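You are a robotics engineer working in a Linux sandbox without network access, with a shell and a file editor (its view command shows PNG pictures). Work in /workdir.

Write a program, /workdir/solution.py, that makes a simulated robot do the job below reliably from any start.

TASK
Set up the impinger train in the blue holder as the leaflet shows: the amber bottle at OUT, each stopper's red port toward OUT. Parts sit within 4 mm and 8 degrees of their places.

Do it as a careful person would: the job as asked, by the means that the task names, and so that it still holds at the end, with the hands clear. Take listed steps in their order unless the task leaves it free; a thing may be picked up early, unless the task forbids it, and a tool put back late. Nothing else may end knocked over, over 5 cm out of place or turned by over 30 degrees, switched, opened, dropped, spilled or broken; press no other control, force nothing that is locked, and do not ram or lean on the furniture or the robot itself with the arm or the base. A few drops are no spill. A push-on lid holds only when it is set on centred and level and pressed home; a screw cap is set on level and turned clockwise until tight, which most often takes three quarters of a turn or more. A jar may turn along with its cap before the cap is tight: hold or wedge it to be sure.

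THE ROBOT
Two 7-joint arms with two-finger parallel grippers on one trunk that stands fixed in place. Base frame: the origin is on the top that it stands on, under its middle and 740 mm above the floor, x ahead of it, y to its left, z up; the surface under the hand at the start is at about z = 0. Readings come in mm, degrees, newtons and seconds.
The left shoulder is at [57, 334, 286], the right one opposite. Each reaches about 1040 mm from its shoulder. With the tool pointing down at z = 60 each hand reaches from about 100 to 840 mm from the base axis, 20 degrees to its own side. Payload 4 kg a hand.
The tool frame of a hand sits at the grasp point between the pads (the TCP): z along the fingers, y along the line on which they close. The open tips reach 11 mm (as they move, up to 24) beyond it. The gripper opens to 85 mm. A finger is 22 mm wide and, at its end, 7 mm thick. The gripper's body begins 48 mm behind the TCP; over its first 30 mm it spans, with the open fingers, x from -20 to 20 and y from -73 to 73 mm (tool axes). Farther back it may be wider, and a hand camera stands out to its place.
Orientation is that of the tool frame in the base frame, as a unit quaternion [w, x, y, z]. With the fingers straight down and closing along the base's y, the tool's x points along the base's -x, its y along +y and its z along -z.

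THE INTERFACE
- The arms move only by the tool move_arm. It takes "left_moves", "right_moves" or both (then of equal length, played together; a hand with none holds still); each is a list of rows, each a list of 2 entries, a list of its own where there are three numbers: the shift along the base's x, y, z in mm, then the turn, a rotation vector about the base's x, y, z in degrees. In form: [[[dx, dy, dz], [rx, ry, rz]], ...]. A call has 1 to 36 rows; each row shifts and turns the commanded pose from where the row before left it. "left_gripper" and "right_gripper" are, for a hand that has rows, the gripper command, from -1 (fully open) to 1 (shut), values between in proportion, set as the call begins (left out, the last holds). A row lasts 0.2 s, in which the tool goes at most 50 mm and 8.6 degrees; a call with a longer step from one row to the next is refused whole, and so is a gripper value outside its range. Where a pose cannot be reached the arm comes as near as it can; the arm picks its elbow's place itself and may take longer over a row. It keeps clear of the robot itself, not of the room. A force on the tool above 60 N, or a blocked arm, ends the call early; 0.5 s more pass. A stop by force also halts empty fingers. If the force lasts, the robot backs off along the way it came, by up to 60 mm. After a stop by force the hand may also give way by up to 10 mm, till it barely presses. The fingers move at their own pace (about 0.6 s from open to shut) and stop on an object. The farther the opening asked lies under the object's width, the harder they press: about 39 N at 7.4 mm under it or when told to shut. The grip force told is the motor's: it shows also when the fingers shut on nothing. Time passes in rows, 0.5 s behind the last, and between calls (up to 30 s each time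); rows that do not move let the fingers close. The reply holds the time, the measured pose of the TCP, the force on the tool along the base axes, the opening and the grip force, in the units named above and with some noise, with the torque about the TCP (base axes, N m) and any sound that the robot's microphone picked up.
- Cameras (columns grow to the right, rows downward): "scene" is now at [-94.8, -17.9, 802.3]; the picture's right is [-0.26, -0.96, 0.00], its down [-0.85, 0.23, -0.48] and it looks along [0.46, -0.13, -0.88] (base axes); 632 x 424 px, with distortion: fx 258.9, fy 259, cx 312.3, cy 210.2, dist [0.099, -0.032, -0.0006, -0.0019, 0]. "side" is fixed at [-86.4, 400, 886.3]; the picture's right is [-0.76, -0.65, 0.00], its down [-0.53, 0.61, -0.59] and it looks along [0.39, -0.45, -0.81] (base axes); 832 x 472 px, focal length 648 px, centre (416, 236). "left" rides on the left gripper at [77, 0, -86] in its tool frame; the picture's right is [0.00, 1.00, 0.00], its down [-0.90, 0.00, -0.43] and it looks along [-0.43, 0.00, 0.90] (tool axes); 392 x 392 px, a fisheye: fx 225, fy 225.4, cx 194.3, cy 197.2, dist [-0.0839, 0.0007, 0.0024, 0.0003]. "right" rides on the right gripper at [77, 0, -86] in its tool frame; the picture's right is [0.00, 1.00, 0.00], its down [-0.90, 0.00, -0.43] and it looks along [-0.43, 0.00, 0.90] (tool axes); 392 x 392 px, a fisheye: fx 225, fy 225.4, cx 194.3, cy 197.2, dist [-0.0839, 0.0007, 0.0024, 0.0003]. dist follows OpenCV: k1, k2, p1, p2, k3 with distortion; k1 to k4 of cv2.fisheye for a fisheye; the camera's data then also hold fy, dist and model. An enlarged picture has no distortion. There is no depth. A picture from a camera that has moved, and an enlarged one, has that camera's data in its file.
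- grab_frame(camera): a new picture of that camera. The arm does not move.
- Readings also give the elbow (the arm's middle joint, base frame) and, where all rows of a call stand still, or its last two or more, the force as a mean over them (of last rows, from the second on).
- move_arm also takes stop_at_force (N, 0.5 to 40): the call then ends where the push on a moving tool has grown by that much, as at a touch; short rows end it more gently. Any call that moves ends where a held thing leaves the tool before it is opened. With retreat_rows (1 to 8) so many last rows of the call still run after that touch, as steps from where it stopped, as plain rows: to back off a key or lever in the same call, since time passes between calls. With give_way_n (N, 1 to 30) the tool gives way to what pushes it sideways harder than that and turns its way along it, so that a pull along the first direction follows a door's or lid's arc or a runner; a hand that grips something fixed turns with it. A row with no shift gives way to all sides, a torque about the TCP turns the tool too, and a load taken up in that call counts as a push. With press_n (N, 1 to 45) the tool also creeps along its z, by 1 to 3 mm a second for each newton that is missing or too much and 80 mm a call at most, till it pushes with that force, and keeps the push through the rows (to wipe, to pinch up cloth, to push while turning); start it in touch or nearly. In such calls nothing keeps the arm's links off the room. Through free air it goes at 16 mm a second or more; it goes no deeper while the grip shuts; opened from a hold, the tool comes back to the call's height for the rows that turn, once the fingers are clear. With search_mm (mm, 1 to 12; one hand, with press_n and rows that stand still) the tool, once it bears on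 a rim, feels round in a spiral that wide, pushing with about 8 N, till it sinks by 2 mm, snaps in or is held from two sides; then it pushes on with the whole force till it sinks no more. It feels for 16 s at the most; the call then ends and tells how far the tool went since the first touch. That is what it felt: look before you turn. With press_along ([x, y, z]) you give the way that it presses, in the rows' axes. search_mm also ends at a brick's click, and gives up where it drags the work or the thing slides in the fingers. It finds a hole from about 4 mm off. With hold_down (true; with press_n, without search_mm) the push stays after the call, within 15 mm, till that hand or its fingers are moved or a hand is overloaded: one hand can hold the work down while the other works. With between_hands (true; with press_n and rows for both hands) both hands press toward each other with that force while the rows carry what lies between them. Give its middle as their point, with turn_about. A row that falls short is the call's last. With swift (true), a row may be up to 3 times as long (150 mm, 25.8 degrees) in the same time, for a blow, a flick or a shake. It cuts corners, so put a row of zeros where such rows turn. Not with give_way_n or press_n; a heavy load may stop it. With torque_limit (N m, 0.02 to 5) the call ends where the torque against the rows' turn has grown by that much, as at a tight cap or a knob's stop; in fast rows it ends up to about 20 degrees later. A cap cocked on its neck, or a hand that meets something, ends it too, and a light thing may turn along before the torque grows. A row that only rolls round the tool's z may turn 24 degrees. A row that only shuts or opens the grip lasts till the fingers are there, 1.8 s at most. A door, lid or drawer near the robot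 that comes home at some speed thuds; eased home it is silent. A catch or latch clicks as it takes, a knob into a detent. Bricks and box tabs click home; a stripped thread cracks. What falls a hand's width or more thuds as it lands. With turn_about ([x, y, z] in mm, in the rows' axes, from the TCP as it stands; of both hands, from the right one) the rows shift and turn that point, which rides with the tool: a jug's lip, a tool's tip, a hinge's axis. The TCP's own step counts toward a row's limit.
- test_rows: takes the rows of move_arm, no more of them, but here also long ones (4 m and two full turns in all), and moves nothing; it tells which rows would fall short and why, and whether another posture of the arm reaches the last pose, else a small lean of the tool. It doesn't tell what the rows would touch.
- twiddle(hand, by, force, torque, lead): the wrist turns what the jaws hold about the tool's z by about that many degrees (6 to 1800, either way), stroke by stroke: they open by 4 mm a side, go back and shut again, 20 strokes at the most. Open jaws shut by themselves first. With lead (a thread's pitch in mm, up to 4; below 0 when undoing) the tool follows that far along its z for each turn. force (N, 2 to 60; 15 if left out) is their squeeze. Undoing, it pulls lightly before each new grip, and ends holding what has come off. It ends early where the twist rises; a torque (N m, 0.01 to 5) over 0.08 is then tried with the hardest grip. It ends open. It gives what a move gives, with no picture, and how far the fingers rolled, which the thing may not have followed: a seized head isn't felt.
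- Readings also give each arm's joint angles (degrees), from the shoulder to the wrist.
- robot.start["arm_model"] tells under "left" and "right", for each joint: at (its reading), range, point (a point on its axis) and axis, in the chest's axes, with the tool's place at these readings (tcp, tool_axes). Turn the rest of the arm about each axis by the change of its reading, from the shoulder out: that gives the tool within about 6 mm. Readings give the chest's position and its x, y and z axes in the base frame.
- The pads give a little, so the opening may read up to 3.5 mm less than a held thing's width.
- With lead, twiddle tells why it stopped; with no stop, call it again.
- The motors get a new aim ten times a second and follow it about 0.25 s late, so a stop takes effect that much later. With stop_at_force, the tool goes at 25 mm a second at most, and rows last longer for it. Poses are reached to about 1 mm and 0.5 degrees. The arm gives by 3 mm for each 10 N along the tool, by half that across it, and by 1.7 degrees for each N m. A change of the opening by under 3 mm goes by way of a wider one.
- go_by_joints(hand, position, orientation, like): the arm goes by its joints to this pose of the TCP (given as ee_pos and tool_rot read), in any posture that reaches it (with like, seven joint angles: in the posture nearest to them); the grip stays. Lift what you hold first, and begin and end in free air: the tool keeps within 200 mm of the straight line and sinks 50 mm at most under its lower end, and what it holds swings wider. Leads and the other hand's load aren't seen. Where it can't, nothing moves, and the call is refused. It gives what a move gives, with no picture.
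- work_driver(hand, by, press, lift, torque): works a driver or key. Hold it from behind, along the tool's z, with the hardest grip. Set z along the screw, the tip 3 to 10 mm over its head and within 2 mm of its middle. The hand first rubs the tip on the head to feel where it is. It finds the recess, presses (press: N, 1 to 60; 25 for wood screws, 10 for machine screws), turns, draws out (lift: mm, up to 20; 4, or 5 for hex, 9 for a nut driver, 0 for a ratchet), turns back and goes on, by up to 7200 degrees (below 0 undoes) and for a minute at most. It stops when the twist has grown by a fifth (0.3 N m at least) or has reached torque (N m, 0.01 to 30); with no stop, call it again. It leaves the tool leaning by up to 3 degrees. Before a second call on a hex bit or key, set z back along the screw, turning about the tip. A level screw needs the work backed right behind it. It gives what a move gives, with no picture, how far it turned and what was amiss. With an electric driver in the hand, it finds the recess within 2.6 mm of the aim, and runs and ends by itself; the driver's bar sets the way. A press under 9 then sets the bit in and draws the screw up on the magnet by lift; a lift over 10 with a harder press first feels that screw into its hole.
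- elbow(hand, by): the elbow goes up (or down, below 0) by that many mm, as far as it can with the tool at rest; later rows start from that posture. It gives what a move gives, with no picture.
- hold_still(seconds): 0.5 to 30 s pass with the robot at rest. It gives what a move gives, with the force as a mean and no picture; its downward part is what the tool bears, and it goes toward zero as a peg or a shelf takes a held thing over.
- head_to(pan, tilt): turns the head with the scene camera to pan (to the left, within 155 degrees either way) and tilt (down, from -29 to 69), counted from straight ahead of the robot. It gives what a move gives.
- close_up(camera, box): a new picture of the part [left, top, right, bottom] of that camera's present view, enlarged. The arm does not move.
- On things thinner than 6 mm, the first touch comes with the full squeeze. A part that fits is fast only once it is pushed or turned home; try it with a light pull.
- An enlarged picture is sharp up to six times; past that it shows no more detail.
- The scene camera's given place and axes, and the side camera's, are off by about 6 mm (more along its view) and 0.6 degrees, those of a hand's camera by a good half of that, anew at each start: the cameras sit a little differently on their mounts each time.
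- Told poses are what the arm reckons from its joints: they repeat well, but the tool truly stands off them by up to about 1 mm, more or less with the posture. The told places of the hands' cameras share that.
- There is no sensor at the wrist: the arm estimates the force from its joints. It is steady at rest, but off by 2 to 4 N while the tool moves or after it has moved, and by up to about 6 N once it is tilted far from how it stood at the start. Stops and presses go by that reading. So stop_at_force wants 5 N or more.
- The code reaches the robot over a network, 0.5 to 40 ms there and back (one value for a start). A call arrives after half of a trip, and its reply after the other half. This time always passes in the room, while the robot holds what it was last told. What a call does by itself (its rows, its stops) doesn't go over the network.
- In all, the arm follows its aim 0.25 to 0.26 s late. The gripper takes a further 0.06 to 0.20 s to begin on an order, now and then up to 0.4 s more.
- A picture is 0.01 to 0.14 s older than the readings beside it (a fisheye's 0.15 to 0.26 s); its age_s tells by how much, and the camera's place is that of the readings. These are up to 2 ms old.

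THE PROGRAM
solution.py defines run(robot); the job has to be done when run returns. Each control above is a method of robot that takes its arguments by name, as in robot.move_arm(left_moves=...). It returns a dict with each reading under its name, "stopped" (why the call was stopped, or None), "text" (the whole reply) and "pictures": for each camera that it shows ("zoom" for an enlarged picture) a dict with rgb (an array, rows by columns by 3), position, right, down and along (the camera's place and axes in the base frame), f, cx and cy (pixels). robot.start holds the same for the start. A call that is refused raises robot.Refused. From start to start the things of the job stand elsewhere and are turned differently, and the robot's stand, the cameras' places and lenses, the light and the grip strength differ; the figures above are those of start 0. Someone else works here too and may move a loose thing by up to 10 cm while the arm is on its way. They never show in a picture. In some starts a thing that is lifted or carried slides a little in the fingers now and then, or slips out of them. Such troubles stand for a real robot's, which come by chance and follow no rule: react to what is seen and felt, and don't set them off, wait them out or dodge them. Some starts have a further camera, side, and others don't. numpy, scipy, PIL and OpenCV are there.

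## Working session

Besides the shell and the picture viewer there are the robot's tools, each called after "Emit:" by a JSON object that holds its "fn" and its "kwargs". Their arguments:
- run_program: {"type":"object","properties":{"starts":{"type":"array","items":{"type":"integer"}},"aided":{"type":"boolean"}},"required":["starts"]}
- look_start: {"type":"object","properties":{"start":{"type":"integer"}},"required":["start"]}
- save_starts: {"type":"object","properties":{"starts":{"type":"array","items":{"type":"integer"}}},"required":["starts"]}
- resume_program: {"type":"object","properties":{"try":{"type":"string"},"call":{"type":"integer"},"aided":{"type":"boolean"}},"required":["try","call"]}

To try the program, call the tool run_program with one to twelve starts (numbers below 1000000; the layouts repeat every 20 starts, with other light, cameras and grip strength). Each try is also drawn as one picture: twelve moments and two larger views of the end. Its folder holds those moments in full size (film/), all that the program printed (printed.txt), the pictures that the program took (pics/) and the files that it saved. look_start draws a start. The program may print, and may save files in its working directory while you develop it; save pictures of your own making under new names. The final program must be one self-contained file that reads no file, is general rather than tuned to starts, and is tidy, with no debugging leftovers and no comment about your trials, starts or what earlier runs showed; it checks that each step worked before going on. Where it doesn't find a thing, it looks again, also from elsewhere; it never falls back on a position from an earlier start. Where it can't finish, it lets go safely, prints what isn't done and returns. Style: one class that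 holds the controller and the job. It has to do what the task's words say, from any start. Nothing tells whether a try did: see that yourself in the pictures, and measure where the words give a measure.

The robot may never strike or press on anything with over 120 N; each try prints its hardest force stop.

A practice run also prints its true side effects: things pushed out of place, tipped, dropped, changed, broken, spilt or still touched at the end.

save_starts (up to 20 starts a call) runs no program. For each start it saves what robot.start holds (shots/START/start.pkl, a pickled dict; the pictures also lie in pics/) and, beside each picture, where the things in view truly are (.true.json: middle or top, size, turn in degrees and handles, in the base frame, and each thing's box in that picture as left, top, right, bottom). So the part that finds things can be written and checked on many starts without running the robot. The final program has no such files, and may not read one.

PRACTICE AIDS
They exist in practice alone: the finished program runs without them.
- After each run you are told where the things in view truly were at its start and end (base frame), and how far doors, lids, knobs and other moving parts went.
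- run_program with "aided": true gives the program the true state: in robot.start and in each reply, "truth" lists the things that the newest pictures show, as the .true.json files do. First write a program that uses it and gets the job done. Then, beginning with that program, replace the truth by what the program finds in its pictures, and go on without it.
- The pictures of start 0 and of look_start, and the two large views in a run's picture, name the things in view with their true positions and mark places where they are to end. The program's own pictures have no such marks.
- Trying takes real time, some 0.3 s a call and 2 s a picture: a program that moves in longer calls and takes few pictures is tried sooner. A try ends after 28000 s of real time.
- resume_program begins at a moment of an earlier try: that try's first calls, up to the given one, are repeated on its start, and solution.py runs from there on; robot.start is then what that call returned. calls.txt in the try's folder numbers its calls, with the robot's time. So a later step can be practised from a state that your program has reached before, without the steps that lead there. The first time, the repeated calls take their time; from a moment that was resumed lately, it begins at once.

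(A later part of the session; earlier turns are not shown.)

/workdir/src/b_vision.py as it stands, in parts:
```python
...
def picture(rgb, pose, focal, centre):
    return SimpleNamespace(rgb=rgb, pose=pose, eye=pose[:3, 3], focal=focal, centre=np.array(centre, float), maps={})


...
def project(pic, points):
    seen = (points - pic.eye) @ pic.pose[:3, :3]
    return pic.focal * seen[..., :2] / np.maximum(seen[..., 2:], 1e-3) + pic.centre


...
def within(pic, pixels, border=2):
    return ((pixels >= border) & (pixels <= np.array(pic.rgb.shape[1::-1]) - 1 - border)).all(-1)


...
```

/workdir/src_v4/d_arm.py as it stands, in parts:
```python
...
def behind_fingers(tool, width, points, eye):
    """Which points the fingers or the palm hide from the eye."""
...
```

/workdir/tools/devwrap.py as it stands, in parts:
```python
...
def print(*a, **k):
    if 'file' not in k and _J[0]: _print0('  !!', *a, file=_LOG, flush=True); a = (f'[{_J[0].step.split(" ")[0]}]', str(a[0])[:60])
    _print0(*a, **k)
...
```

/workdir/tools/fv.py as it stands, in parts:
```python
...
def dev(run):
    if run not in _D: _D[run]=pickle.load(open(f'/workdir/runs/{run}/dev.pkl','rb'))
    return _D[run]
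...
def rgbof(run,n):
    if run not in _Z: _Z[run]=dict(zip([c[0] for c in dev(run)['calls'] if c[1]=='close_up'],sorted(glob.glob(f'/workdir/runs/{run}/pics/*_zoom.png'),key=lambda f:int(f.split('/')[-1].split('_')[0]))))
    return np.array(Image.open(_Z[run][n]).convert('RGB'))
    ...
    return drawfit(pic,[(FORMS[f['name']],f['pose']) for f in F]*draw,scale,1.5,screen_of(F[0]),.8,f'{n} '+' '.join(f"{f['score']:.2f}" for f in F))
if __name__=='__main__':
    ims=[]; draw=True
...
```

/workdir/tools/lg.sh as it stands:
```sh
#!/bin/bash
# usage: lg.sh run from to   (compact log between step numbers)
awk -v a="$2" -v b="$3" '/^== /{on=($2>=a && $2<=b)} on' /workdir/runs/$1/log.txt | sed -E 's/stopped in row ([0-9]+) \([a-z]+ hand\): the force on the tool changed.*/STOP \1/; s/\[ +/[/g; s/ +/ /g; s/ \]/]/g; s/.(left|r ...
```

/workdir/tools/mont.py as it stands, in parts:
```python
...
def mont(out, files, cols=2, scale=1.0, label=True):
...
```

```bash
cd /workdir; tools/lg.sh 012_start40 2 2 | cut -c1-170 | head -135
```

```text
== 2 fill clear bottle try 1 real 496 cpu 57
92 t207 l 26 [-13.5 698.3 286.9] -> [299.1 620.9 420.3] F [1 -0.2 -0.6] w 44.5 0.0 
93 t213 r 27 [-23.3 820.1 -163.7] {g-0.41} -> [276.7 199.7 257.7] F [0.2 1.9 -0.8] w 60.5 0.1 
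 note #94 stopp(374,111):73 dip(328,264):66 dip(288,264):66 clear(262,194):50
 take clear bottle [262.2 193.8 0] right cost 43 lean 0/0 w 36
95 t218 r 6 [-14.7 -5.9 -130.1] {g-0.18} -> [262.3 193 127] F [0.3 1.3 -0.1] w 50.4 0.0 
 fit #96 grip clear bottle s 0.55 d [2 0.4 0] r [0 0 0] c [261.3 192 50] err [1.3 1 0] yaw 0.0/-116.0 tilt 0.0/0
97 t221 r 13 [-0.9 -1.6 -40] {saf9} -> [260.8 191.4 87] F [-0.4 1.3 -0.4] w 50.4 0.1 
 fit #98 grip clear bottle s 0.49 d [-0.2 -0.4 0] r [0 0 0] c [261.4 192.4 50] err [1.4 1.4 0] yaw 0.0/-116.0 tilt 0.0/0
99 t223 r 4 [0 0 0] {g0.36} -> [260.8 191.5 87.5] F [-0.7 2.5 -0.5] w 36.0 22.2 
100 t225 r 6 [0 0 40] -> [261.5 191.6 127.2] F [-0.9 1.1 -1.7] w 36.0 22.6 
101 t227 r 6 [0 0 7.1] -> [260.9 192 133.9] F [0.9 1.8 0] w 36.0 22.6 
102 t228 r 4 [0 0 0] {g-0.18} -> [261 191.9 133.8] F [0.8 2 1.3] w 50.1 0.1 
 !! TEST drop of clear bottle at [261 191.9 133.8]
103 t230 r 3 [0 0 0] {g-0.37} -> [261 191.8 134.8] F [0.5 2.9 0.6] w 58.0 0.0 
104 t232 r 12 [0 0 130] -> [261.2 191.8 264] F [0.8 0.7 0.1] w 58.0 0.0 
== 2 fill clear bottle try 2 real 553 cpu 62
105 t238 r 27 [38.9 -811.8 155.8] -> [300.1 -619.5 419.6] F [0 1.8 -0.4] w 58.0 0.1 
106 t242 l 15 [-55 -417.5 -108] {g-1.0} -> [244.5 203.2 311.6] F [0.6 -0.5 -0.3] w 85.2 0.1 
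 note #107 amber(398,168):76 stopp(372,103):70 dip(364,259):58 dip(325,259):55 dip(284,259):52 clear_L(286,102):49
108 t274 l 6 [70.5 -66.8 -67.7] {g-0.41} -> [315.4 135.7 244.1] F [-1.8 0.5 1.4] w 60.5 0.2 
 note #109 stopp(373,103):77 amber(399,169):72
110 t299 l 4 [2.7 66.8 0] {g-0.41} -> [317.7 202.3 243.8] F [-1 -0.8 -0.6] w 60.5 0.1 
 note #111 amber(398,169):83 stopp(372,104):73 clear_L(380,149):50
 take clear bottle [379.6 148.7 18] left cost 191 lean 40/53 w 36
112 t323 l 18 [-30.4 -113.2 -182] {g-0.18} -> [287.8 89.4 62.4] F [0.2 -0.6 0.9] w 50.4 0.1 
 fit #113 grip clear bottle s 0.49 d [4.2 0.7 0] r [0 0 0] c [331.3 123.8 18] err [-0.7 -1.2 0] yaw -153.2/117.0 tilt 90.0/90
114 t326 l 13 [14.3 15.7 -30.9] {saf9} -> [302 105.2 31.5] F [-0.3 -0.8 1.8] w 50.4 0.1 
 fit #115 grip clear bottle s 0.38 d [-1.3 -0.2 0] r [0 0 0.1] c [332.4 124.5 18] err [0.4 -0.5 0] yaw -153.2/117.0 tilt 90.0/90
116 t327 l 2 [1 0.7 -0.1] {saf9} -> [303.2 106.2 31.4] F [-0.4 -0.4 2.1] w 50.4 0.0 
117 t329 l 4 [0 0 0] {g0.36} -> [303.2 106.1 31.4] F [-0.7 -0.2 2.2] w 34.8 22.5 
118 t331 l 6 [0 0 40] -> [302.5 105.7 71.3] F [0.9 -0.4 -0.4] w 34.8 22.1 
119 t339 l 36 [65.9 -247.4 117.5] -> [368.9 -140.8 188.7] F [-0.2 1.4 -0.2] w 34.8 22.4 
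120 t340 l 3 [0 0 -26.5] -> [368.3 -141.4 161.9] F [0.4 -0.2 1.3] w 34.8 22.7 
 fit #121 check_grip clear bottle s 0.41 d [-0.1 -1.2 0.7] r [0 0.2 0] c [382 -142.7 128.3] err [0 -0.7 1.3] yaw 14.9/-135.0 tilt 0.2/179
 fit #121 recheck clear bottle s 0.51 d [2.7 -1.6 -6.5] r [-0.5 -7.1 0] c [387.9 -143.3 121.3] err [5.9 -1.3 -5.7] yaw 15.0/-135.0 tilt 7.2/179
 fit #121 aim holder s 0.79 d [-1 0.2 0] r [0 0 0.1] c [315.6 -110.9 20] yaw -89.9 tilt 0.0
122 t346 l 24 [-66.8 0.5 -30.6] {saf9} -> [302 -141.1 132] F [0 0.3 1.6] w 34.8 22.8 
 fit #123 check_grip clear bottle s 0.37 d [0 -1.5 1] r [-0.5 0.5 0] c [315.6 -142.8 98.7] err [-0.4 -0.8 1.7] yaw 15.0/-135.0 tilt 0.8/179
 fit #123 recheck clear bottle s 0.37 d [0.4 -1.6 -2.4] r [1 -10.2 0.1] c [320.5 -142.3 95.6] err [4.5 -0.3 -1.4] yaw 15.3/-135.0 tilt 10.3/179
 fit #123 aim holder s 0.76 d [-0.7 0.5 0] r [0 0 0] c [316.3 -111.4 20] yaw -89.9 tilt 0.0
124 t349 l 28 [0.5 -0.2 -57] {saf12} -> [302.3 -142.5 128.7] F [-1.4 0.9 1.9] w 34.8 22.8 STOP 10
125 t366 l 3 [0 0 0] {'press_n': 15, 'search_mm': 3} -> [303.2 -142.5 126.7] F [-3.5 4.1 11.8] w 34.8 22.8 the left tool went since the first touch: [1.0, -0.3, -1.8]
 !! the clear bottle does not go in
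126 t369 l 12 [0 0 130] -> [304.4 -142.1 251.6] F [-0.4 0.8 -1.4] w 34.8 22.4 
== 2 fill clear bottle try 3 real 940 cpu 138
127 t371 l 6 [66 0.6 -90.4] -> [369.9 -142.3 161] F [-1.7 0.5 2.6] w 34.8 22.7 
 fit #128 check_grip clear bottle s 0.42 d [0.1 -1.1 4.7] r [0.5 -0.5 0] c [384.1 -142.8 131.4] err [-2.9 -0.8 4.4] yaw 15.3/-134.0 tilt 1.4/172
 fit #128 recheck clear bottle s 0.47 d [-1.5 -1.6 6.4] r [-0.9 -17.5 -0.1] c [389.7 -143.9 134.2] err [2.7 -1.9 7.2] yaw 15.9/-134.0 tilt 17.7/172
 fit #128 aim holder s 0.79 d [0.9 0.2 0] r [0 0 0] c [315.4 -111.6 20] yaw -89.9 tilt 0.0
129 t378 l 26 [-68.6 0.3 -33.3] {saf9} -> [301.5 -142.2 128.8] F [0.2 1.2 3.5] w 34.8 22.8 
 fit #130 check_grip clear bottle s 0.31 d [0.2 -1 -0.7] r [0.7 -0.8 0] c [315.6 -143.2 93.7] err [-2.4 -0.2 -0.3] yaw 15.2/-134.0 tilt 0.3/172
 fit #130 recheck clear bottle s 0.48 d [0.2 -1.3 -4.1] r [0 -9.6 0] c [319.3 -143.8 90.6] err [1.3 -0.8 -3.4] yaw 15.5/-134.0 tilt 9.1/172
 !! the clear bottle slid in the fingers
131 t382 l 12 [0 0 130] -> [301 -141.9 257.6] F [-0.9 1.1 0.6] w 34.8 22.1 
== 2 fill clear bottle try 4 real 967 cpu 140
132 t384 l 6 [70.5 0.8 -89.4] -> [372 -140.8 168.6] F [-0.6 -0.4 0.8] w 34.8 22.6 
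 fit #133 check_grip clear bottle s 0.45 d [0 -0.2 3.8] r [0.3 0.6 0] c [383.2 -142.3 131.8] err [0.2 -1.3 -0.2] yaw 15.0/-134.0 tilt 0.8/179
 fit #133 recheck clear bottle s 0.45 d [1.3 -0.2 3.6] r [0.2 1.4 0] c [384.1 -142.2 131.7] err [1.1 -1.2 -0.3] yaw 15.0/-134.0 tilt 1.5/179
 fit #133 aim holder s 0.80 d [0.5 -0.3 0] r [0 0 -0.1] c [315 -111.3 20] yaw -90.0 tilt 0.0
134 t390 l 26 [-68.6 0.3 -33.9] {saf9} -> [303.2 -141.9 134.6] F [0.7 0.3 2.3] w 34.8 22.4 
 fit #135 check_grip clear bottle s 0.44 d [0.1 -0.1 -1.2] r [0.3 -0.7 0] c [315.4 -143.3 93] err [1.4 -1.3 -5] yaw 15.0/-134.0 tilt 1.1/179
 fit #135 recheck clear bottle s 0.47 d [0.9 0 -7.1] r [-0.1 0.8 0] c [315.6 -143.4 87.1] err [1.6 -1.4 -10.9] yaw 15.0/-134.0 tilt 0.5/179
 fit #135 aim holder s 0.77 d [-0.7 0 0] r [0 0 0.1] c [315.7 -111.3 20] yaw -89.9 tilt 0.0
136 t394 l 30 [1.1 0.2 -51.2] {saf12} -> [304.7 -140.9 129.3] F [-0.7 -1 0.5] w 34.8 23.2 STOP 15
137 t412 l 3 [0 0 0] {'press_n': 15, 'search_mm': 4} -> [308.4 -139.4 125.5] F [-0.9 -0.1 8.7] w 34.8 22.4 the left tool went since the first touch: [3.9, 2.0, -3.6]
 !! the clear bottle does not go in
138 t414 l 12 [0 0 130] -> [307.4 -138.4 250.4] F [0.1 0.4 1] w 34.8 22.7 
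== 2 fill clear bottle try 5 real 1026 cpu 141
139 t416 l 6 [64.9 -1.8 -80.5] -> [373 -140 169.2] F [-0.9 -0.3 0.9] w 34.8 22.3 
 fit #140 check_grip clear bottle s 0.35 d [0 -0.8 -1.3] r [-0.1 0.3 0] c [383.8 -142.1 127.2] err [3.8 -2.1 -7.8] yaw 15.1/-133.0 tilt 1.1/168
 fit #140 recheck clear bottle s 0.43 d [2.2 -0.3 3.8] r [-0.1 8.2 0] c [382.7 -141.6 132.5] err [2.7 -1.6 -2.5] yaw 15.3/-133.0 tilt 9.0/168
 fit #140 aim holder s 0.78 d [0.7 0.4 0] r [0 0 -0.1] c [315.1 -111.6 20] yaw -90.0 tilt 0.0
141 t423 l 25 [-69.1 -0.4 -29.9] {saf9} -> [303.7 -140.3 139.2] F [-1.1 -0.1 1.7] w 34.8 22.7 
 fit #142 check_grip clear bottle s 0.29 d [0.1 -0.6 -1.7] r [-0.6 0.5 0] c [315.3 -142.5 97] err [3.3 -2.5 -8] yaw 15.1/-133.0 tilt 0.6/170
 fit #142 recheck clear bottle s 0.37 d [-4.5 0.1 -26.9] r [0.2 12.6 0] c [305.7 -141.5 72.3] err [-6.3 -1.5 -32.7] yaw 15.4/-133.0 tilt 12.3/170
 fit #142 aim holder s 0.75 d [-0.9 -0.2 0] r [0 0 0.1] c [315.9 -111.4 20] yaw -89.9 tilt 0.0
143 t427 l 28 [0.7 -0.2 -55.9] {saf12} -> [304.7 -140.6 125.7] F [-0.7 -0.9 1.6] w 34.8 22.3 STOP 14
144 t444 l 3 [0 0 0] {'press_n': 15, 'search_mm': 5} -> [308.2 -143.8 122.5] F [5.7 8.7 10.4] w 34.8 22.7 the left tool went since the first touch: [2.7, -3.3, -3.1]
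 !! the clear bottle does not go in
145 t447 l 12 [0 0 130] -> [300.7 -149 247.3] F [-0.5 -0.5 -1.7] w 34.8 23.0 
== 2 fill clear bottle try 6 real 1078 cpu 143
 set down [200.7 48.4 0] up [0 0 1]
146 t460 l 36 [-90.4 204.5 -97.7] -> [210.6 55.3 148.3] F [-2 0.2 0.3] w 34.8 22.4 
147 t462 l 3 [0 0 -27.4] -> [210.2 56.2 120.9] F [-2.6 0.6 -0.4] w 34.8 22.2 
 fit #148 check_grip clear bottle s 0.34 d [-0.1 0.8 1.3] r [-1 -0.6 0] c [201.5 48.1 81.7] err [-5.5 -4.9 -7.3] yaw -119.9/93.0 tilt 0.9/160
 fit #148 recheck clear bottle s 0.41 d [4.6 0.3 -24.8] r [0.4 23.8 -0.1] c [205.4 51.7 57.6] err [-1.6 -1.3 -31.4] yaw -118.4/93.0 tilt 23.6/160
149 t465 l 11 [-1.4 0.6 -28.1] {saf9} -> [208.9 56.8 93.2] F [-2.1 0.7 0.4] w 34.8 22.4 
150 t468 l 12 [0 0 -12] {saf6} -> [208.6 56.3 84.8] F [-2.4 -0.1 1.2] w 34.8 22.6 STOP 12
151 t469 l 3 [0 0 0] {g-0.01} -> [208.6 56.3 84.7] F [-2.3 -0.4 0.9] w 43.2 0.1 
152 t471 l 7 [19 19.4 29.4] -> [228 76.1 114.9] F [-2.7 0.7 -0.2] w 43.2 0.1 
== 2 fill clear bottle try 7 real 1125 cpu 150
153 t475 l 12 [-37 -44.7 142.6] {g-0.41} -> [190.9 30.5 257.1] F [-2.2 0.4 1.5] w 60.5 0.1 
 note #154 
155 t498 l 5 [-41 57 0] {g-0.41} -> [150.1 87.6 256.8] F [-1.4 -1 0.2] w 60.5 0.0 
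 note #156 clear_L(214,64):48
 take clear bottle [214.4 64.2 18] left cost 215 lean 40/53 w 36
157 t524 l 15 [-5.2 -108 -194.8] {g-0.18} -> [144.8 -20.2 62.5] F [-0.2 0.3 1.2] w 50.4 0.0 
 fit #158 grip clear bottle s 0.47 d [4.5 0.9 0] r [0 0 -0.2] c [175.9 25.5 18] err [-1.1 -2.5 0] yaw -135.5/134.0 tilt 90.0/90
159 t527 l 13 [8.8 19 -31] {saf9} -> [153.4 -0.6 30.8] F [0.2 1.1 0.5] w 50.4 0.0 
 fit #160 grip clear bottle s 0.38 d [0.6 -0.6 0] r [0 0 -0.1] c [175.1 25.6 18] err [-1.9 -2.4 0] yaw -136.2/134.0 tilt 90.0/90
161 t528 l 2 [-0.9 -0.1 0.1] {saf9} -> [152.2 -0.9 30.9] F [1 1.2 0.5] w 50.4 0.0 
162 t531 l 4 [0 0 0] {g0.36} -> [152.1 -1.1 30.8] F [1.1 0.7 0.7] w 35.2 22.2 
163 t532 l 6 [0 0 40] -> [152.9 -1.4 71.3] F [1.4 -0.4 -1.1] w 35.2 22.7 
164 t540 l 36 [218.2 -141.4 158.1] -> [371.1 -142.9 229.3] F [-0.7 -0.4 1.3] w 35.2 22.8 
165 t542 l 5 [0 0 -66.2] -> [370.5 -141.9 162.7] F [-0.5 1.4 1.8] w 35.2 22.6 
 fit #166 check_grip clear bottle s 0.35 d [-0.1 -1.7 -0.2] r [-0.1 1 0] c [383.2 -143.8 127.5] err [-0.8 -1.8 2.5] yaw 14.9/-109.0 tilt 1.0/179
 fit #166 recheck clear bottle s 0.42 d [2.9 -1.8 7.6] r [-0.6 -1.4 0] c [387.3 -144.1 135.4] err [3.3 -2.1 10.4] yaw 14.9/-109.0 tilt 1.7/179
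 fit #166 aim holder s 0.79 d [0.2 0.1 0] r [0 0 0.1] c [315.7 -111.5 20] yaw -89.9 tilt 0.0
167 t548 l 25 [-68.3 1.6 -29.9] {saf9} -> [303 -141.3 132.8] F [-1.4 0.7 1.5] w 35.2 22.0 
 fit #168 check_grip clear bottle s 0.38 d [-0.1 -1.2 -2.6] r [-0.4 -0.1 0] c [316.9 -142.7 95.5] err [-0.1 -1.7 -0.5] yaw 14.9/-109.0 tilt 1.3/179
 fit #168 recheck clear bottle s 0.39 d [-3.5 -0.7 -22.7] r [0.9 12.8 -0.1] c [308.4 -141.5 75.8] err [-8.6 -0.5 -20.2] yaw 15.2/-109.0 tilt 11.8/179
 fit #168 aim holder s 0.73 d [-0.4 0 0] r [0 0 0] c [316 -111.5 20] yaw -89.9 tilt 0.0
169 t552 l 29 [0.5 -0.5 -53.8] {saf12} -> [302.9 -141.8 131.4] F [-2 1.6 1.7] w 35.2 22.1 STOP 12
170 t569 l 3 [0 0 0] {'press_n': 15, 'search_mm': 5} -> [303.4 -145.1 129] F [1.9 5.2 7.9] w 34.8 22.1 the left tool went since the first touch: [0.1, -3.0, -2.7]
 !! the clear bottle does not go in
171 t572 l 12 [0 0 130] -> [301.3 -147.2 255.5] F [-0.7 1.2 -0.1] w 34.8 21.8 
== 2 fill clear bottle try 8 real 1349 cpu 196
172 t574 l 6 [69.8 5.1 -89.9] -> [371.5 -142.1 164.6] F [0.1 0.4 1.7] w 34.8 21.1 
 fit #173 check_grip clear bottle s 0.41 d [0.1 -1.1 1.7] r [0.4 -1.6 0] c [385.4 -142.8 131.2] err [-0.6 -0.8 2.2] yaw 15.1/-104.0 tilt 1.7/175
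 fit #173 recheck clear bottle s 0.50 d [0.4 -1.6 7.9] r [0 -9.3 0] c [388.9 -143.5 137.7] err [2.9 -1.5 8.7] yaw 15.2/-104.0 tilt 9.1/175
 fit #173 aim holder s 0.78 d [0.4 -0.2 0] r [0 0 -0.1] c [315.7 -111.3 20] yaw -89.9 tilt 0.0
174 t580 l 26 [-68.5 0.9 -33.6] {saf9} -> [302.6 -141.3 131.4] F [-0.8 1.1 0.6] w 34.8 21.8 
 fit #175 check_grip clear bottle s 0.42 d [-0.1 -1 -2.3] r [0.3 -1.2 0] c [315.2 -142.3 93.8] err [-1.8 -1.3 -1.2] yaw 15.1/-104.0 tilt 0.4/177
 fit #175 recheck clear bottle s 0.51 d [3 -0.9 -21.4] r [0.1 0.6 0] c [317 -142.4 74.6] err [0 -1.4 -20.4] yaw 15.1/-104.0 tilt 2.2/177
 fit #175 aim holder s 0.77 d [0.3 -0.2 0] r [0 0 0] c [315.4 -111.1 20] yaw -89.9 tilt 0.0
176 t585 l 29 [-0.1 0.1 -52.5] {saf12} -> [302 -141.2 129.3] F [-0.1 1.6 0.2] w 34.8 22.0 STOP 13
177 t602 l 3 [0 0 0] {'press_n': 15, 'search_mm': 5} -> [299.5 -144.8 126.8] F [1.4 6 7.9] w 34.8 21.8 the left tool went since the first touch: [-2.7, -3.8, -2.3]
 !! the clear bottle does not go in
178 t605 l 12 [0 0 130] -> [296.6 -147.4 253.9] F [-0.5 0 0.2] w 34.8 22.1 
== 2 fill clear bottle try 9 real 1401 cpu 198
179 t606 l 6 [74 6.7 -88.3] -> [370.5 -141.2 165.2] F [-0.7 0.7 1.9] w 34.8 21.8 
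 fit #180 check_grip clear bottle s 0.28 d [0 -0.8 3.3] r [0.5 -0.6 0] c [383.2 -141.9 133.2] err [-1.8 -0.9 2.2] yaw 15.1/-104.0 tilt 0.9/173
 fit #180 recheck clear bottle s 0.39 d [4.9 -1.7 6.1] r [-0.1 -12.6 0] c [393.3 -142.9 136.3] err [8.3 -1.9 5.3] yaw 15.4/-104.0 tilt 11.2/173
 !! the clear bottle slid in the fingers
```

```bash
cd /workdir; for s in 32 40 41 42 44 46 47 49 50 53 55 59; do echo "## $s"; grep -E "fit #[0-9]+ grip (clear|amber) bottle.* 18\] err|take (clear|amber) bottle.* 18\.?\]|(clear|amber)_L|check_grip (clear|amber).*/1[0-9][0-9]$" runs/012_start$s/log.txt | sed -E 's/\[ +/[/g; s/ +/ /g; s/ d \[.*err/ err/' | cut -c1-150 | head -8; done; grep -c . runs/012_start40/log.txt
```

```text
## 32
## 40
 note #107 amber(398,168):76 stopp(372,103):70 dip(364,259):58 dip(325,259):55 dip(284,259):52 clear_L(286,102):49
 note #111 amber(398,169):83 stopp(372,104):73 clear_L(380,149):50
 fit #121 check_grip clear bottle s 0.41 err [-0. -0.7 1.3] yaw 14.9/-135.0 tilt 0.2/179
 fit #123 check_grip clear bottle s 0.37 err [-0.4 -0.8 1.7] yaw 15.0/-135.0 tilt 0.8/179
 fit #128 check_grip clear bottle s 0.42 err [-2.9 -0.8 4.4] yaw 15.3/-134.0 tilt 1.4/172
 fit #130 check_grip clear bottle s 0.31 err [-2.4 -0.2 -0.3] yaw 15.2/-134.0 tilt 0.3/172
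 fit #133 check_grip clear bottle s 0.45 err [0.2 -1.3 -0.2] yaw 15.0/-134.0 tilt 0.8/179
 fit #135 check_grip clear bottle s 0.44 err [1.4 -1.3 -5. ] yaw 15.0/-134.0 tilt 1.1/179
## 41
 note #123 dip(366,60):64 dip(326,60):63 amber_L(138,-47):58 dip(285,61):53
 note #125 amber_L(135,-48):56
 fit #135 check_grip amber bottle s 0.40 err [0.3 -5.1 2.7] yaw 44.9/-111.0 tilt 1.5/179
 fit #138 check_grip amber bottle s 0.69 err [-1.3 4.2 -1.9] yaw 45.1/-111.0 tilt 1.3/180
 fit #140 check_grip amber bottle s 0.66 err [-1.1 5. -2.7] yaw 45.2/-111.0 tilt 0.7/179
 fit #145 check_grip amber bottle s 0.50 err [-1.6 9.2 -6.6] yaw 45.3/-108.0 tilt 1.8/172
 note #154 amber_L(136,-390):56 inlet(265,-353):56 hose(200,-376):49
 fit #164 check_grip amber bottle s 0.66 err [-0.8 -0.2 0.5] yaw 60.2/-106.0 tilt 1.8/180
## 42
## 44
## 46
 note #71 inlet(190,-147):72 glass(388,-38):69 clear_L(220,30):44
 note #108 clear_L(218,29):57
 note #123 inlet(188,-149):70 hose(153,-216):58 clear_L(239,-133):47
## 47
 note #108 clear_L(-31,-691):48 clear_L(155,-691):45 inlet_L(34,-690):44
 note #129 amber(264,126):92 stopp(395,47):81 glass(231,-107):60 clear_L(249,-3):58
MAP inlet_L(-63,373):30 dip(406,260):83 dip(366,260):77 dip(286,260):75 dip(326,260):74 amber(355,467):34 stopp(371,180):73 clear_L(-31,-691):48 stopp
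 note #132 clear_L(251,-4):53
 note #142 clear_L(249,44):60
## 49
 note #129 stopp(457,123):69 stopp(423,351):63 amber_L(398,266):54 dip(324,460):47 hose(484,203):41
 note #131 stopp(423,352):65 hose(484,205):59 amber_L(486,315):53
 fit #141 check_grip amber bottle s 0.67 err [1.1 1.3 0.1] yaw 105.0/-166.0 tilt 0.6/180
 fit #143 check_grip amber bottle s 0.65 err [0.8 0.9 -0.7] yaw 105.2/-166.0 tilt 0.4/179
 fit #148 check_grip amber bottle s 0.66 err [0.2 0.9 -0.1] yaw 104.6/-166.0 tilt 3.2/176
 fit #150 check_grip amber bottle s 0.55 err [0.3 -0.9 -1.1] yaw 104.6/-166.0 tilt 4.0/179
 fit #155 check_grip amber bottle s 0.45 err [1.2 0.3 -1.6] yaw 105.0/-163.0 tilt 1.6/171
 fit #157 check_grip amber bottle s 0.53 err [1.3 -0.2 -5.5] yaw 104.5/-164.0 tilt 0.2/172
## 50
## 53
## 55
 note #76 glass(386,43):72 stopp(371,118):66 clear_L(189,57):56
 note #115 clear_L(188,58):44
 note #130 clear_L(181,264):57
## 59
 note #111 glass(364,-109):59 clear_L(158,10):51 hose_L(379,-134):38
 note #114 clear_L(178,21):44
 note #135 clear_L(-70,599):46
 note #151 amber(283,178):81 clear_L(402,209):65
MAP glass(484,-389):68 glass(381,-330):68 stopp(434,-55):80 stopp(161,-320):74 inlet_L(392,-179):48 hose(471,-166):44 stopp(199,-255):73 glass(364,-10
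 note #155 stopp(455,245):78 clear_L(402,209):66
266
```

```bash
cd /workdir; python tools/fv.py raw 012_start40 111 113 156 158 012_start41 125 127 012_start49 131 133 012_start46 108 012_start55 130 012_start59 155 012_start47 142;  grep -hE "fit #[0-9]+ grip (clear|amber) bottle.*tilt (8|9)" runs/012_start*/log.txt | sed -E 's/\[ +/[/g; s/ +/ /g; s/ d \[.*err/ err/' | cut -c1-150 | head -40
```

```text
 fit #113 grip clear bottle s 0.49 err [-0.7 -1.2 -0. ] yaw -153.2/117.0 tilt 90.0/90
 fit #115 grip clear bottle s 0.38 err [0.4 -0.5 -0. ] yaw -153.2/117.0 tilt 90.0/90
 fit #158 grip clear bottle s 0.47 err [-1.1 -2.5 -0. ] yaw -135.5/134.0 tilt 90.0/90
 fit #160 grip clear bottle s 0.38 err [-1.9 -2.4 0. ] yaw -136.2/134.0 tilt 90.0/90
 fit #128 grip amber bottle s 0.48 err [-1. 0.2 -0. ] yaw 28.0/-63.0 tilt 90.0/90
 fit #130 grip amber bottle s 0.46 err [-1.1 -1.3 -0. ] yaw 27.9/-62.0 tilt 90.0/90
 fit #158 grip amber bottle s 0.56 err [-1. -0.2 -0. ] yaw 146.9/-122.0 tilt 90.0/90
 fit #160 grip amber bottle s 0.59 err [-1. 0.1 -0. ] yaw -32.2/-122.0 tilt 90.0/90
 fit #110 grip clear bottle s 0.46 err [-1. -0.1 -0. ] yaw -178.4/92.0 tilt 90.0/90
 fit #112 grip clear bottle s 0.47 err [-1.7 -0.6 -0. ] yaw -178.0/92.0 tilt 90.0/90
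 fit #125 grip clear bottle s 0.46 err [-0.3 -0.5 0. ] yaw -57.8/32.0 tilt 90.0/90
 fit #127 grip clear bottle s 0.45 err [-0.6 -0.2 0. ] yaw 122.0/32.0 tilt 90.0/90
 fit #134 grip clear bottle s 0.48 err [2.4 -1.2 -0. ] yaw 4.7/-85.0 tilt 90.0/90
 fit #136 grip clear bottle s 0.44 err [1.3 -0.9 -0. ] yaw 4.8/-85.0 tilt 90.0/90
 fit #145 grip clear bottle s 0.63 err [-0.7 0.2 0. ] yaw 3.6/94.0 tilt 90.0/90
 fit #147 grip clear bottle s 0.48 err [-0.3 -0.5 0. ] yaw 5.3/95.0 tilt 90.0/90
 fit #134 grip amber bottle s 0.69 err [0.2 -0.8 -0. ] yaw 29.2/-61.0 tilt 90.0/90
 fit #136 grip amber bottle s 0.64 err [1. 0.4 -0. ] yaw 29.2/-61.0 tilt 90.0/90
 fit #179 grip amber bottle s 0.33 err [1.4 -6.2 -14. ] yaw 101.4/13.0 tilt 90.0/90
 fit #188 grip amber bottle s 0.43 err [-0.6 5.3 -14. ] yaw -75.6/13.0 tilt 90.0/90
 fit #190 grip amber bottle s 0.28 err [-0.5 5.7 -14. ] yaw -75.0/13.0 tilt 90.0/90
 fit #214 grip amber bottle s 0.43 err [-5.9 -5.4 -19. ] yaw 112.0/19.0 tilt 90.0/115
 fit #216 grip amber bottle s 0.36 err [-7.3 -4.3 -19. ] yaw 113.3/19.0 tilt 90.0/115
 fit #117 grip clear bottle s 0.46 err [0.1 0.2 0. ] yaw -132.4/-43.0 tilt 90.0/90
 fit #119 grip clear bottle s 0.46 err [-0.2 -0.1 -0. ] yaw -132.2/-43.0 tilt 90.0/90
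 fit #132 grip clear bottle s 0.44 err [-0.5 -0.2 -0. ] yaw 78.3/-11.0 tilt 90.0/90
 fit #134 grip clear bottle s 0.51 err [-0.6 -0. -0. ] yaw -100.8/-11.0 tilt 90.0/90
 fit #116 grip clear bottle s 0.41 err [20.1 10.7 0. ] yaw -150.1/-60.0 tilt 90.0/90
 fit #118 grip clear bottle s 0.37 err [20. 10.7 -0. ] yaw -150.2/-60.0 tilt 90.0/90
 fit #159 grip clear bottle s 0.55 err [-0.1 0.4 0. ] yaw -81.6/9.0 tilt 90.0/90
 fit #161 grip clear bottle s 0.49 err [0.2 -0.8 -0. ] yaw -81.9/9.0 tilt 90.0/90Traceback (most recent call last):
  File "/workdir/tools/fv.py", line 31, in <module>
    else: ims.append(show(run,int(a),draw=draw))
                     ~~~~^^^^^^^^^^^^^^^^^^^^^^
  File "/workdir/tools/fv.py", line 23, in show
    pic=picof(run,n); F=fits(run,n)
  File "/workdir/tools/fv.py", line 14, in picof
    f=fits(run,n)[0]; p=picture(rgbof(run,n),*f['cams'][-1]); return p
      ~~~~~~~~~~~^^^
IndexError: list index out of range
```

View /workdir/tmp/a.png

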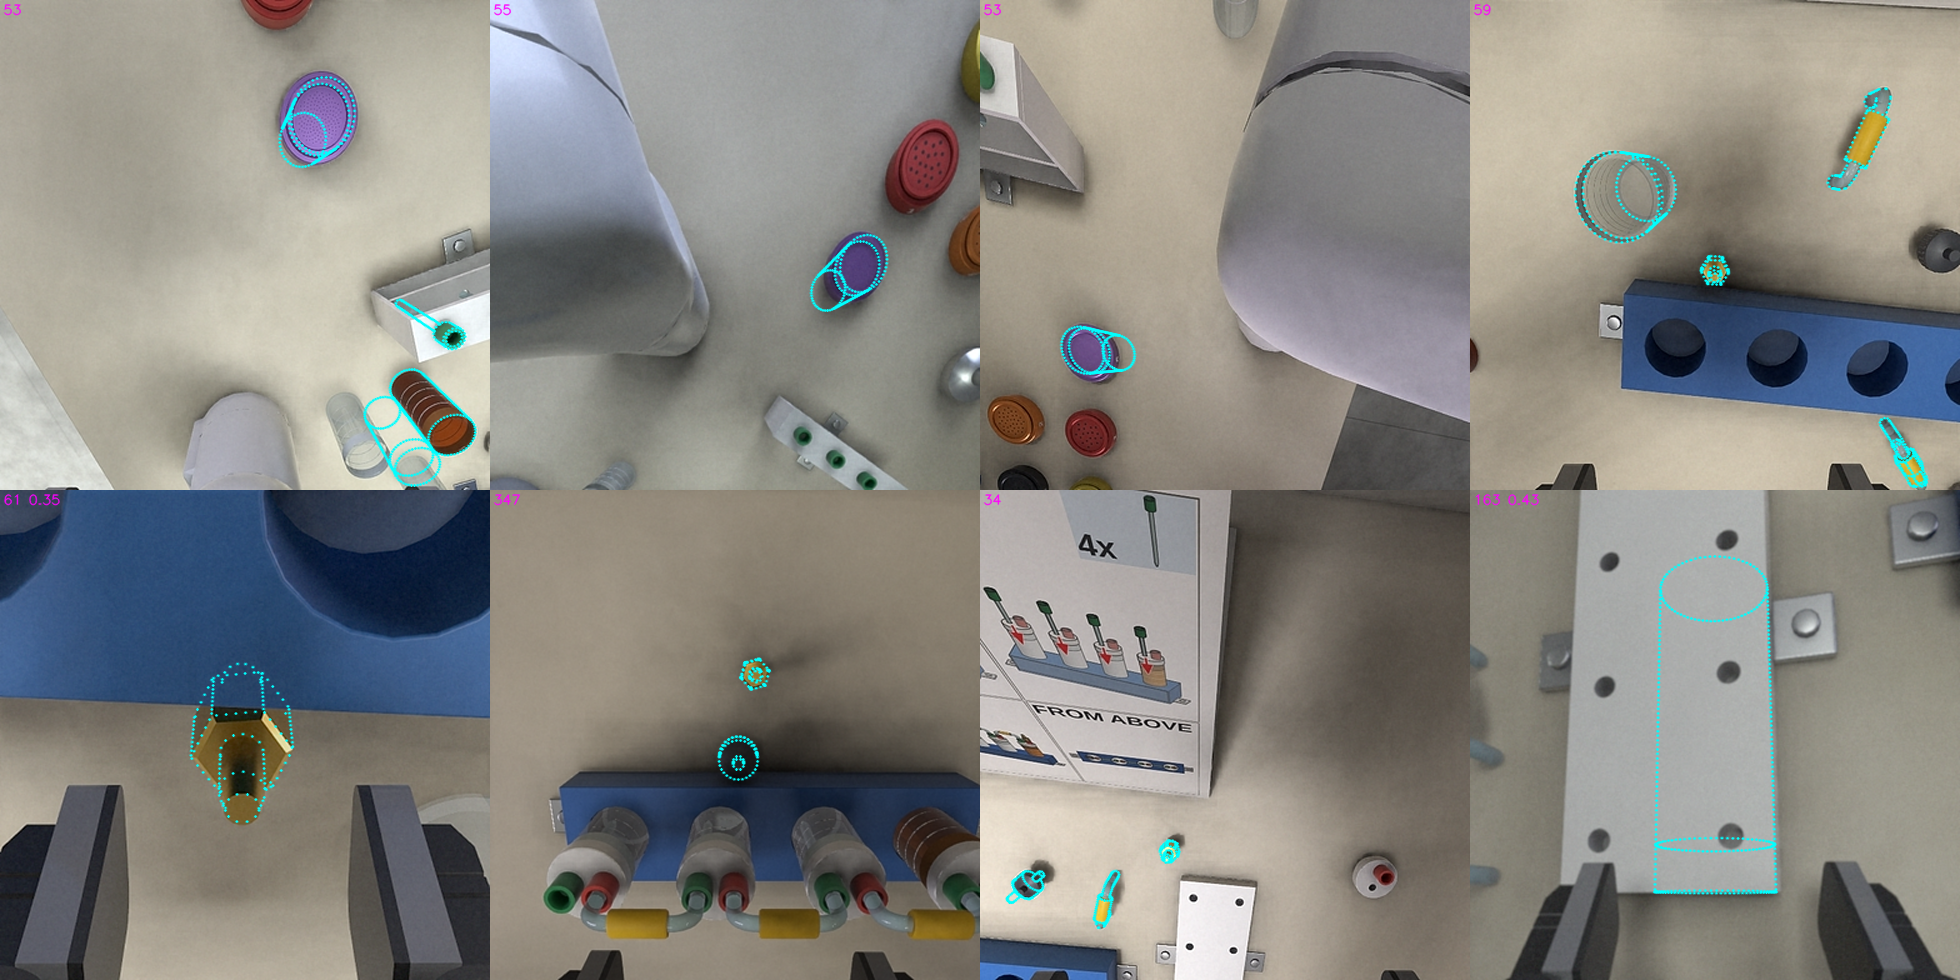

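```bash
cd /workdir; python tools/fv.py raw 012_start40 111 113 156 158 012_start41 125 128 012_start49 131 134 012_start46 108 012_start55 130 012_start59 155 012_start47 142
```

```text
(no output)
```

View /workdir/tmp/a.png

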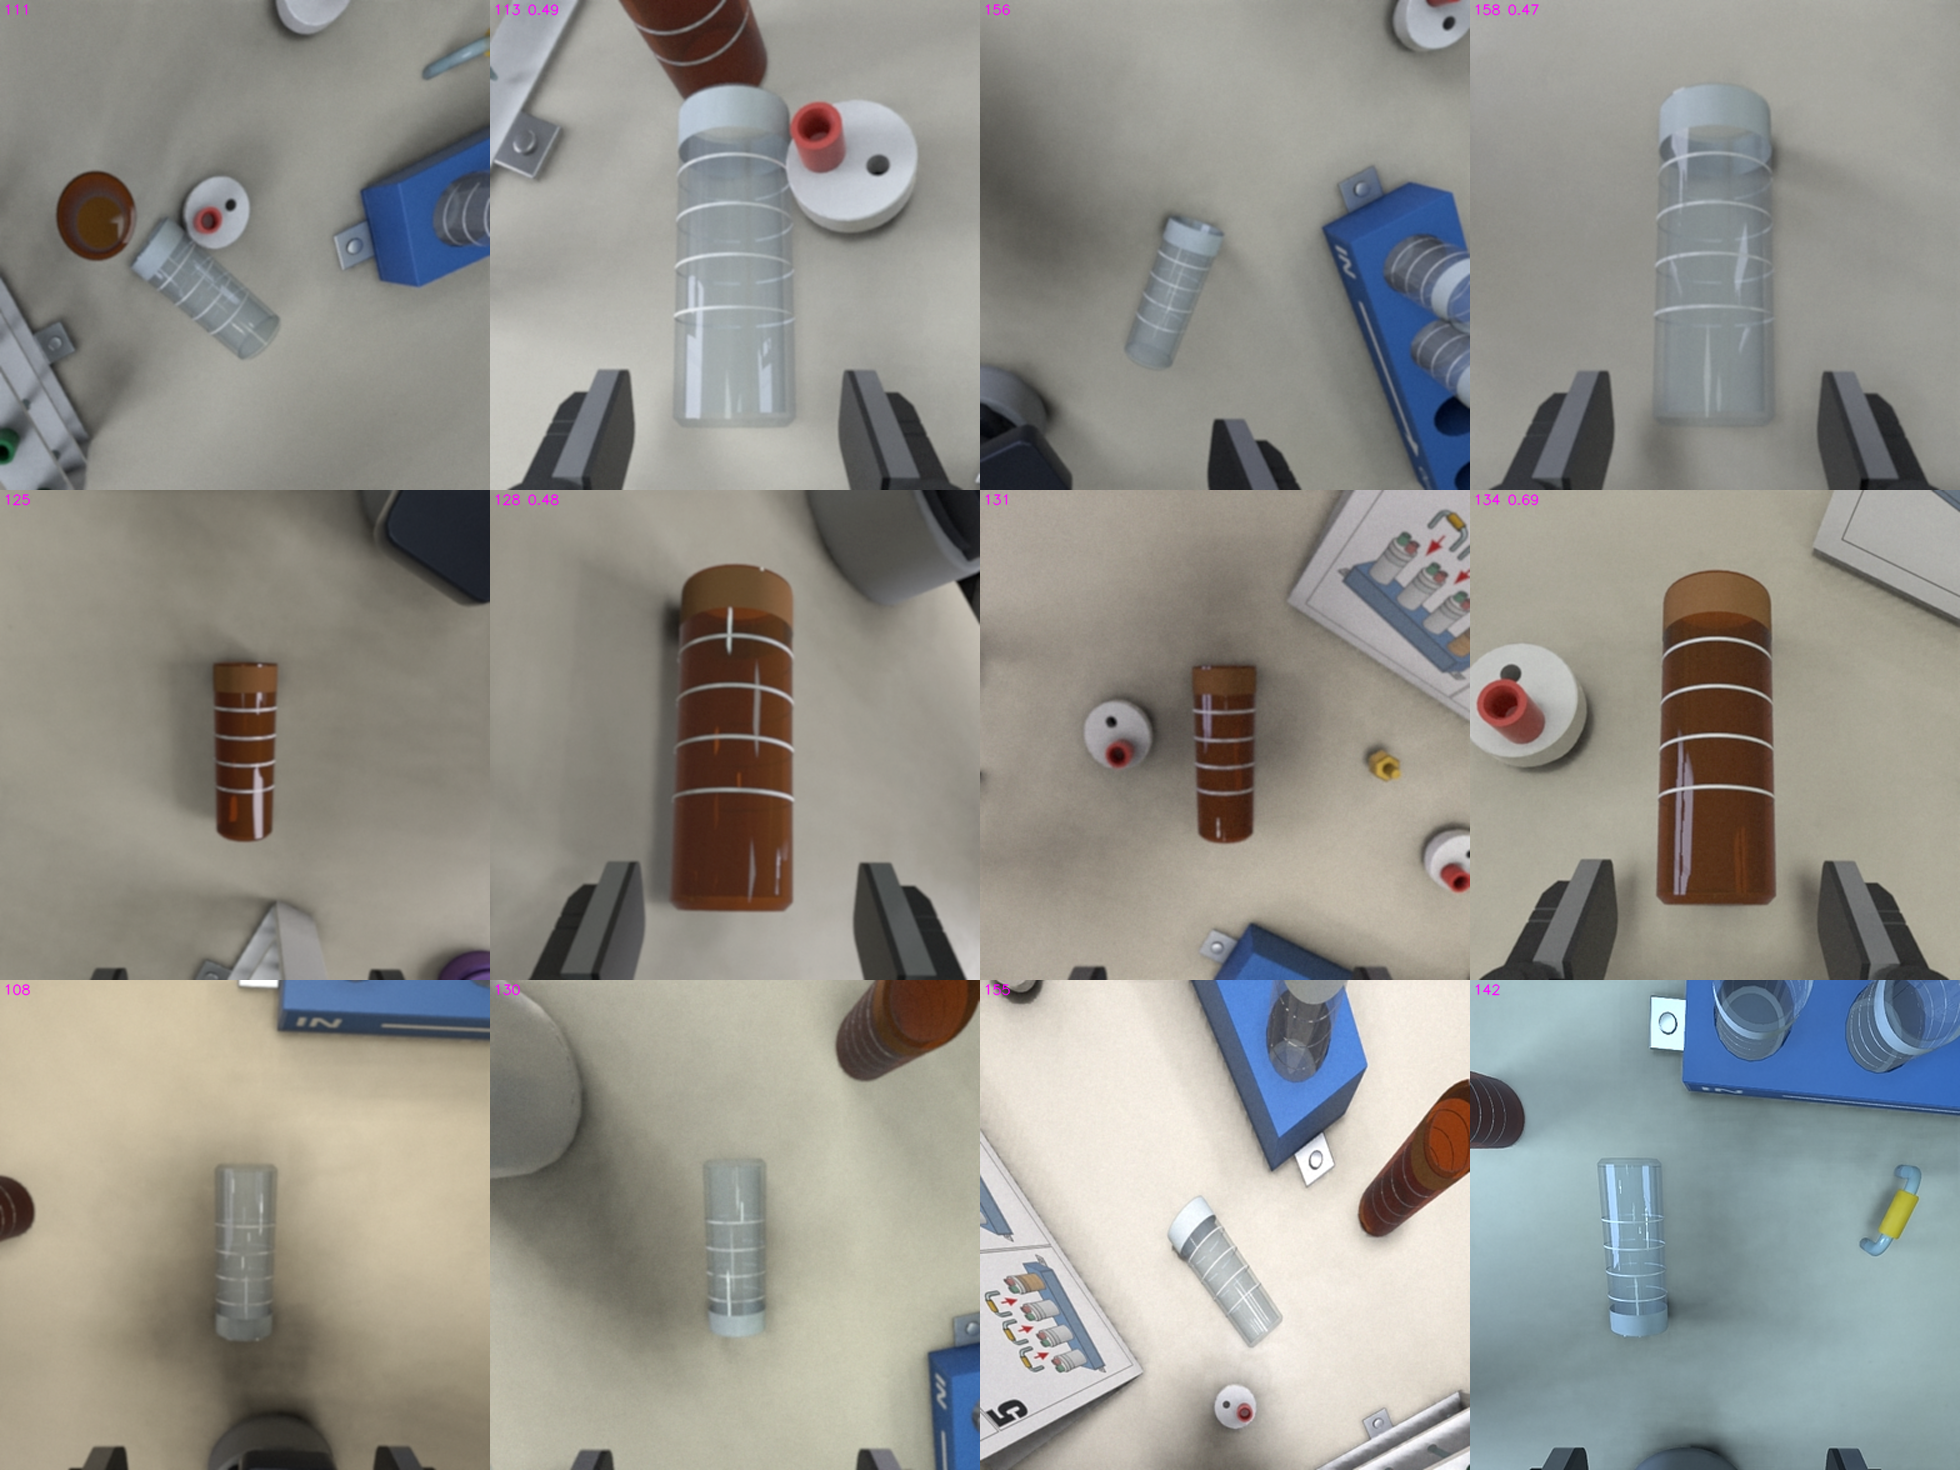

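```bash
cd /workdir; cat > tools/inview.py <<'E'
# usage: inview.py run name-part after-call [max] : crops of note pictures which show that (truly fallen) thing
exec(open('tools/fv.py').read().split("if __name__")[0])
def truths(run):
    T={}; cur=[]
    for c in dev(run)['calls']:
        cur=c[3].get('truth',cur); T[c[0]]=cur
    return T
def fallen(run,key):
    T=truths(run); out=[]
    for f in dev(run)['fits']:
        if f['name']!='note': continue
        n=f['n'][0]
        for t in T[n]:
            if key in t['name'] and (t.get('tilt') or 0)>20:
                pic=picture(np.zeros((392,392,3),np.uint8),*f['cams'][-1]); px=project(pic,np.array(t['centre'],float))
                if within(pic,px,45) and not behind_fingers(f['tool'],f['width'],np.array([t['centre']],float),pic.eye)[0]: out.append((n,t,f,px))
    return out
if __name__=='__main__':
    ims=[]
    for a in sys.argv[1:]:
        run,key,m=a.split(':')
        L=fallen(run,key); print(run,[(n,t['centre'],t['yaw'],t['tilt']) for n,t,f,px in L[:1]],[n for n,*_ in L])
        for n,t,f,px in L[:int(m)]:
            r=90 if key=='dip' else 45
            im=cv2.getRectSubPix(rgbof(run,n),(2*r,2*r),tuple(map(float,px))); im=cv2.resize(im,(360,360),interpolation=cv2.INTER_CUBIC)
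            cv2.putText(im,f"{run[9:]} #{n} {t['tilt']}",(4,16),0,.55,(255,0,255),1); ims.append(im)
    mont('tmp/a.png',ims,5)
E
python tools/inview.py 012_start32:stopper:3 012_start50:stopper:3 012_start42:dip:3 012_start47:dip:2 012_start44:stopper:1 012_start46:stopper:1 012_start53:stopper:1 012_start55:stopper:1 012_start59:stopper:1 012_start47:stopper:2 012_start42:stopper:1 012_start41:stopper:1
```

```text
012_start32 [(212, [386.0, 218.0, 15.0], -136.0, 142)] [212, 269, 271, 279, 293, 301, 303, 351, 353, 378, 384, 423, 425, 433, 447, 455, 457, 505, 507, 532, 538]
012_start50 [(174, [586.0, 88.0, 22.0], -175.0, 90)] [174, 230, 241, 255, 267, 309, 311, 335, 378, 390, 404, 415, 459, 461, 485]
012_start42 [(292, [353.0, 411.0, 32.0], 66.0, 57)] [292, 300, 302, 356, 362, 372, 374, 383, 430, 432, 438, 448, 450, 506, 512, 522, 524, 533, 581, 583, 589]
012_start47 [(352, [347.0, 204.0, 5.0], 92.0, 88)] [352, 354, 362, 370, 377, 384, 394, 412, 440, 451, 459, 469, 471, 477, 507, 514, 516]
012_start44 [(211, [392.0, -311.0, 19.0], 152.0, 90)] [211, 213]
012_start46 [] []
012_start53 [(238, [141.0, -57.0, 19.0], -78.0, 90)] [238, 240, 255]
012_start55 [] []
012_start59 [(221, [406.0, -85.0, 19.0], 142.0, 90)] [221, 258, 273]
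012_start47 [] []
012_start42 [(178, [613.0, 519.0, 19.0], 32.0, 90)] [178, 214]
012_start41 [(236, [156.0, -593.0, 19.0], -3.0, 90)] [236, 238]
```

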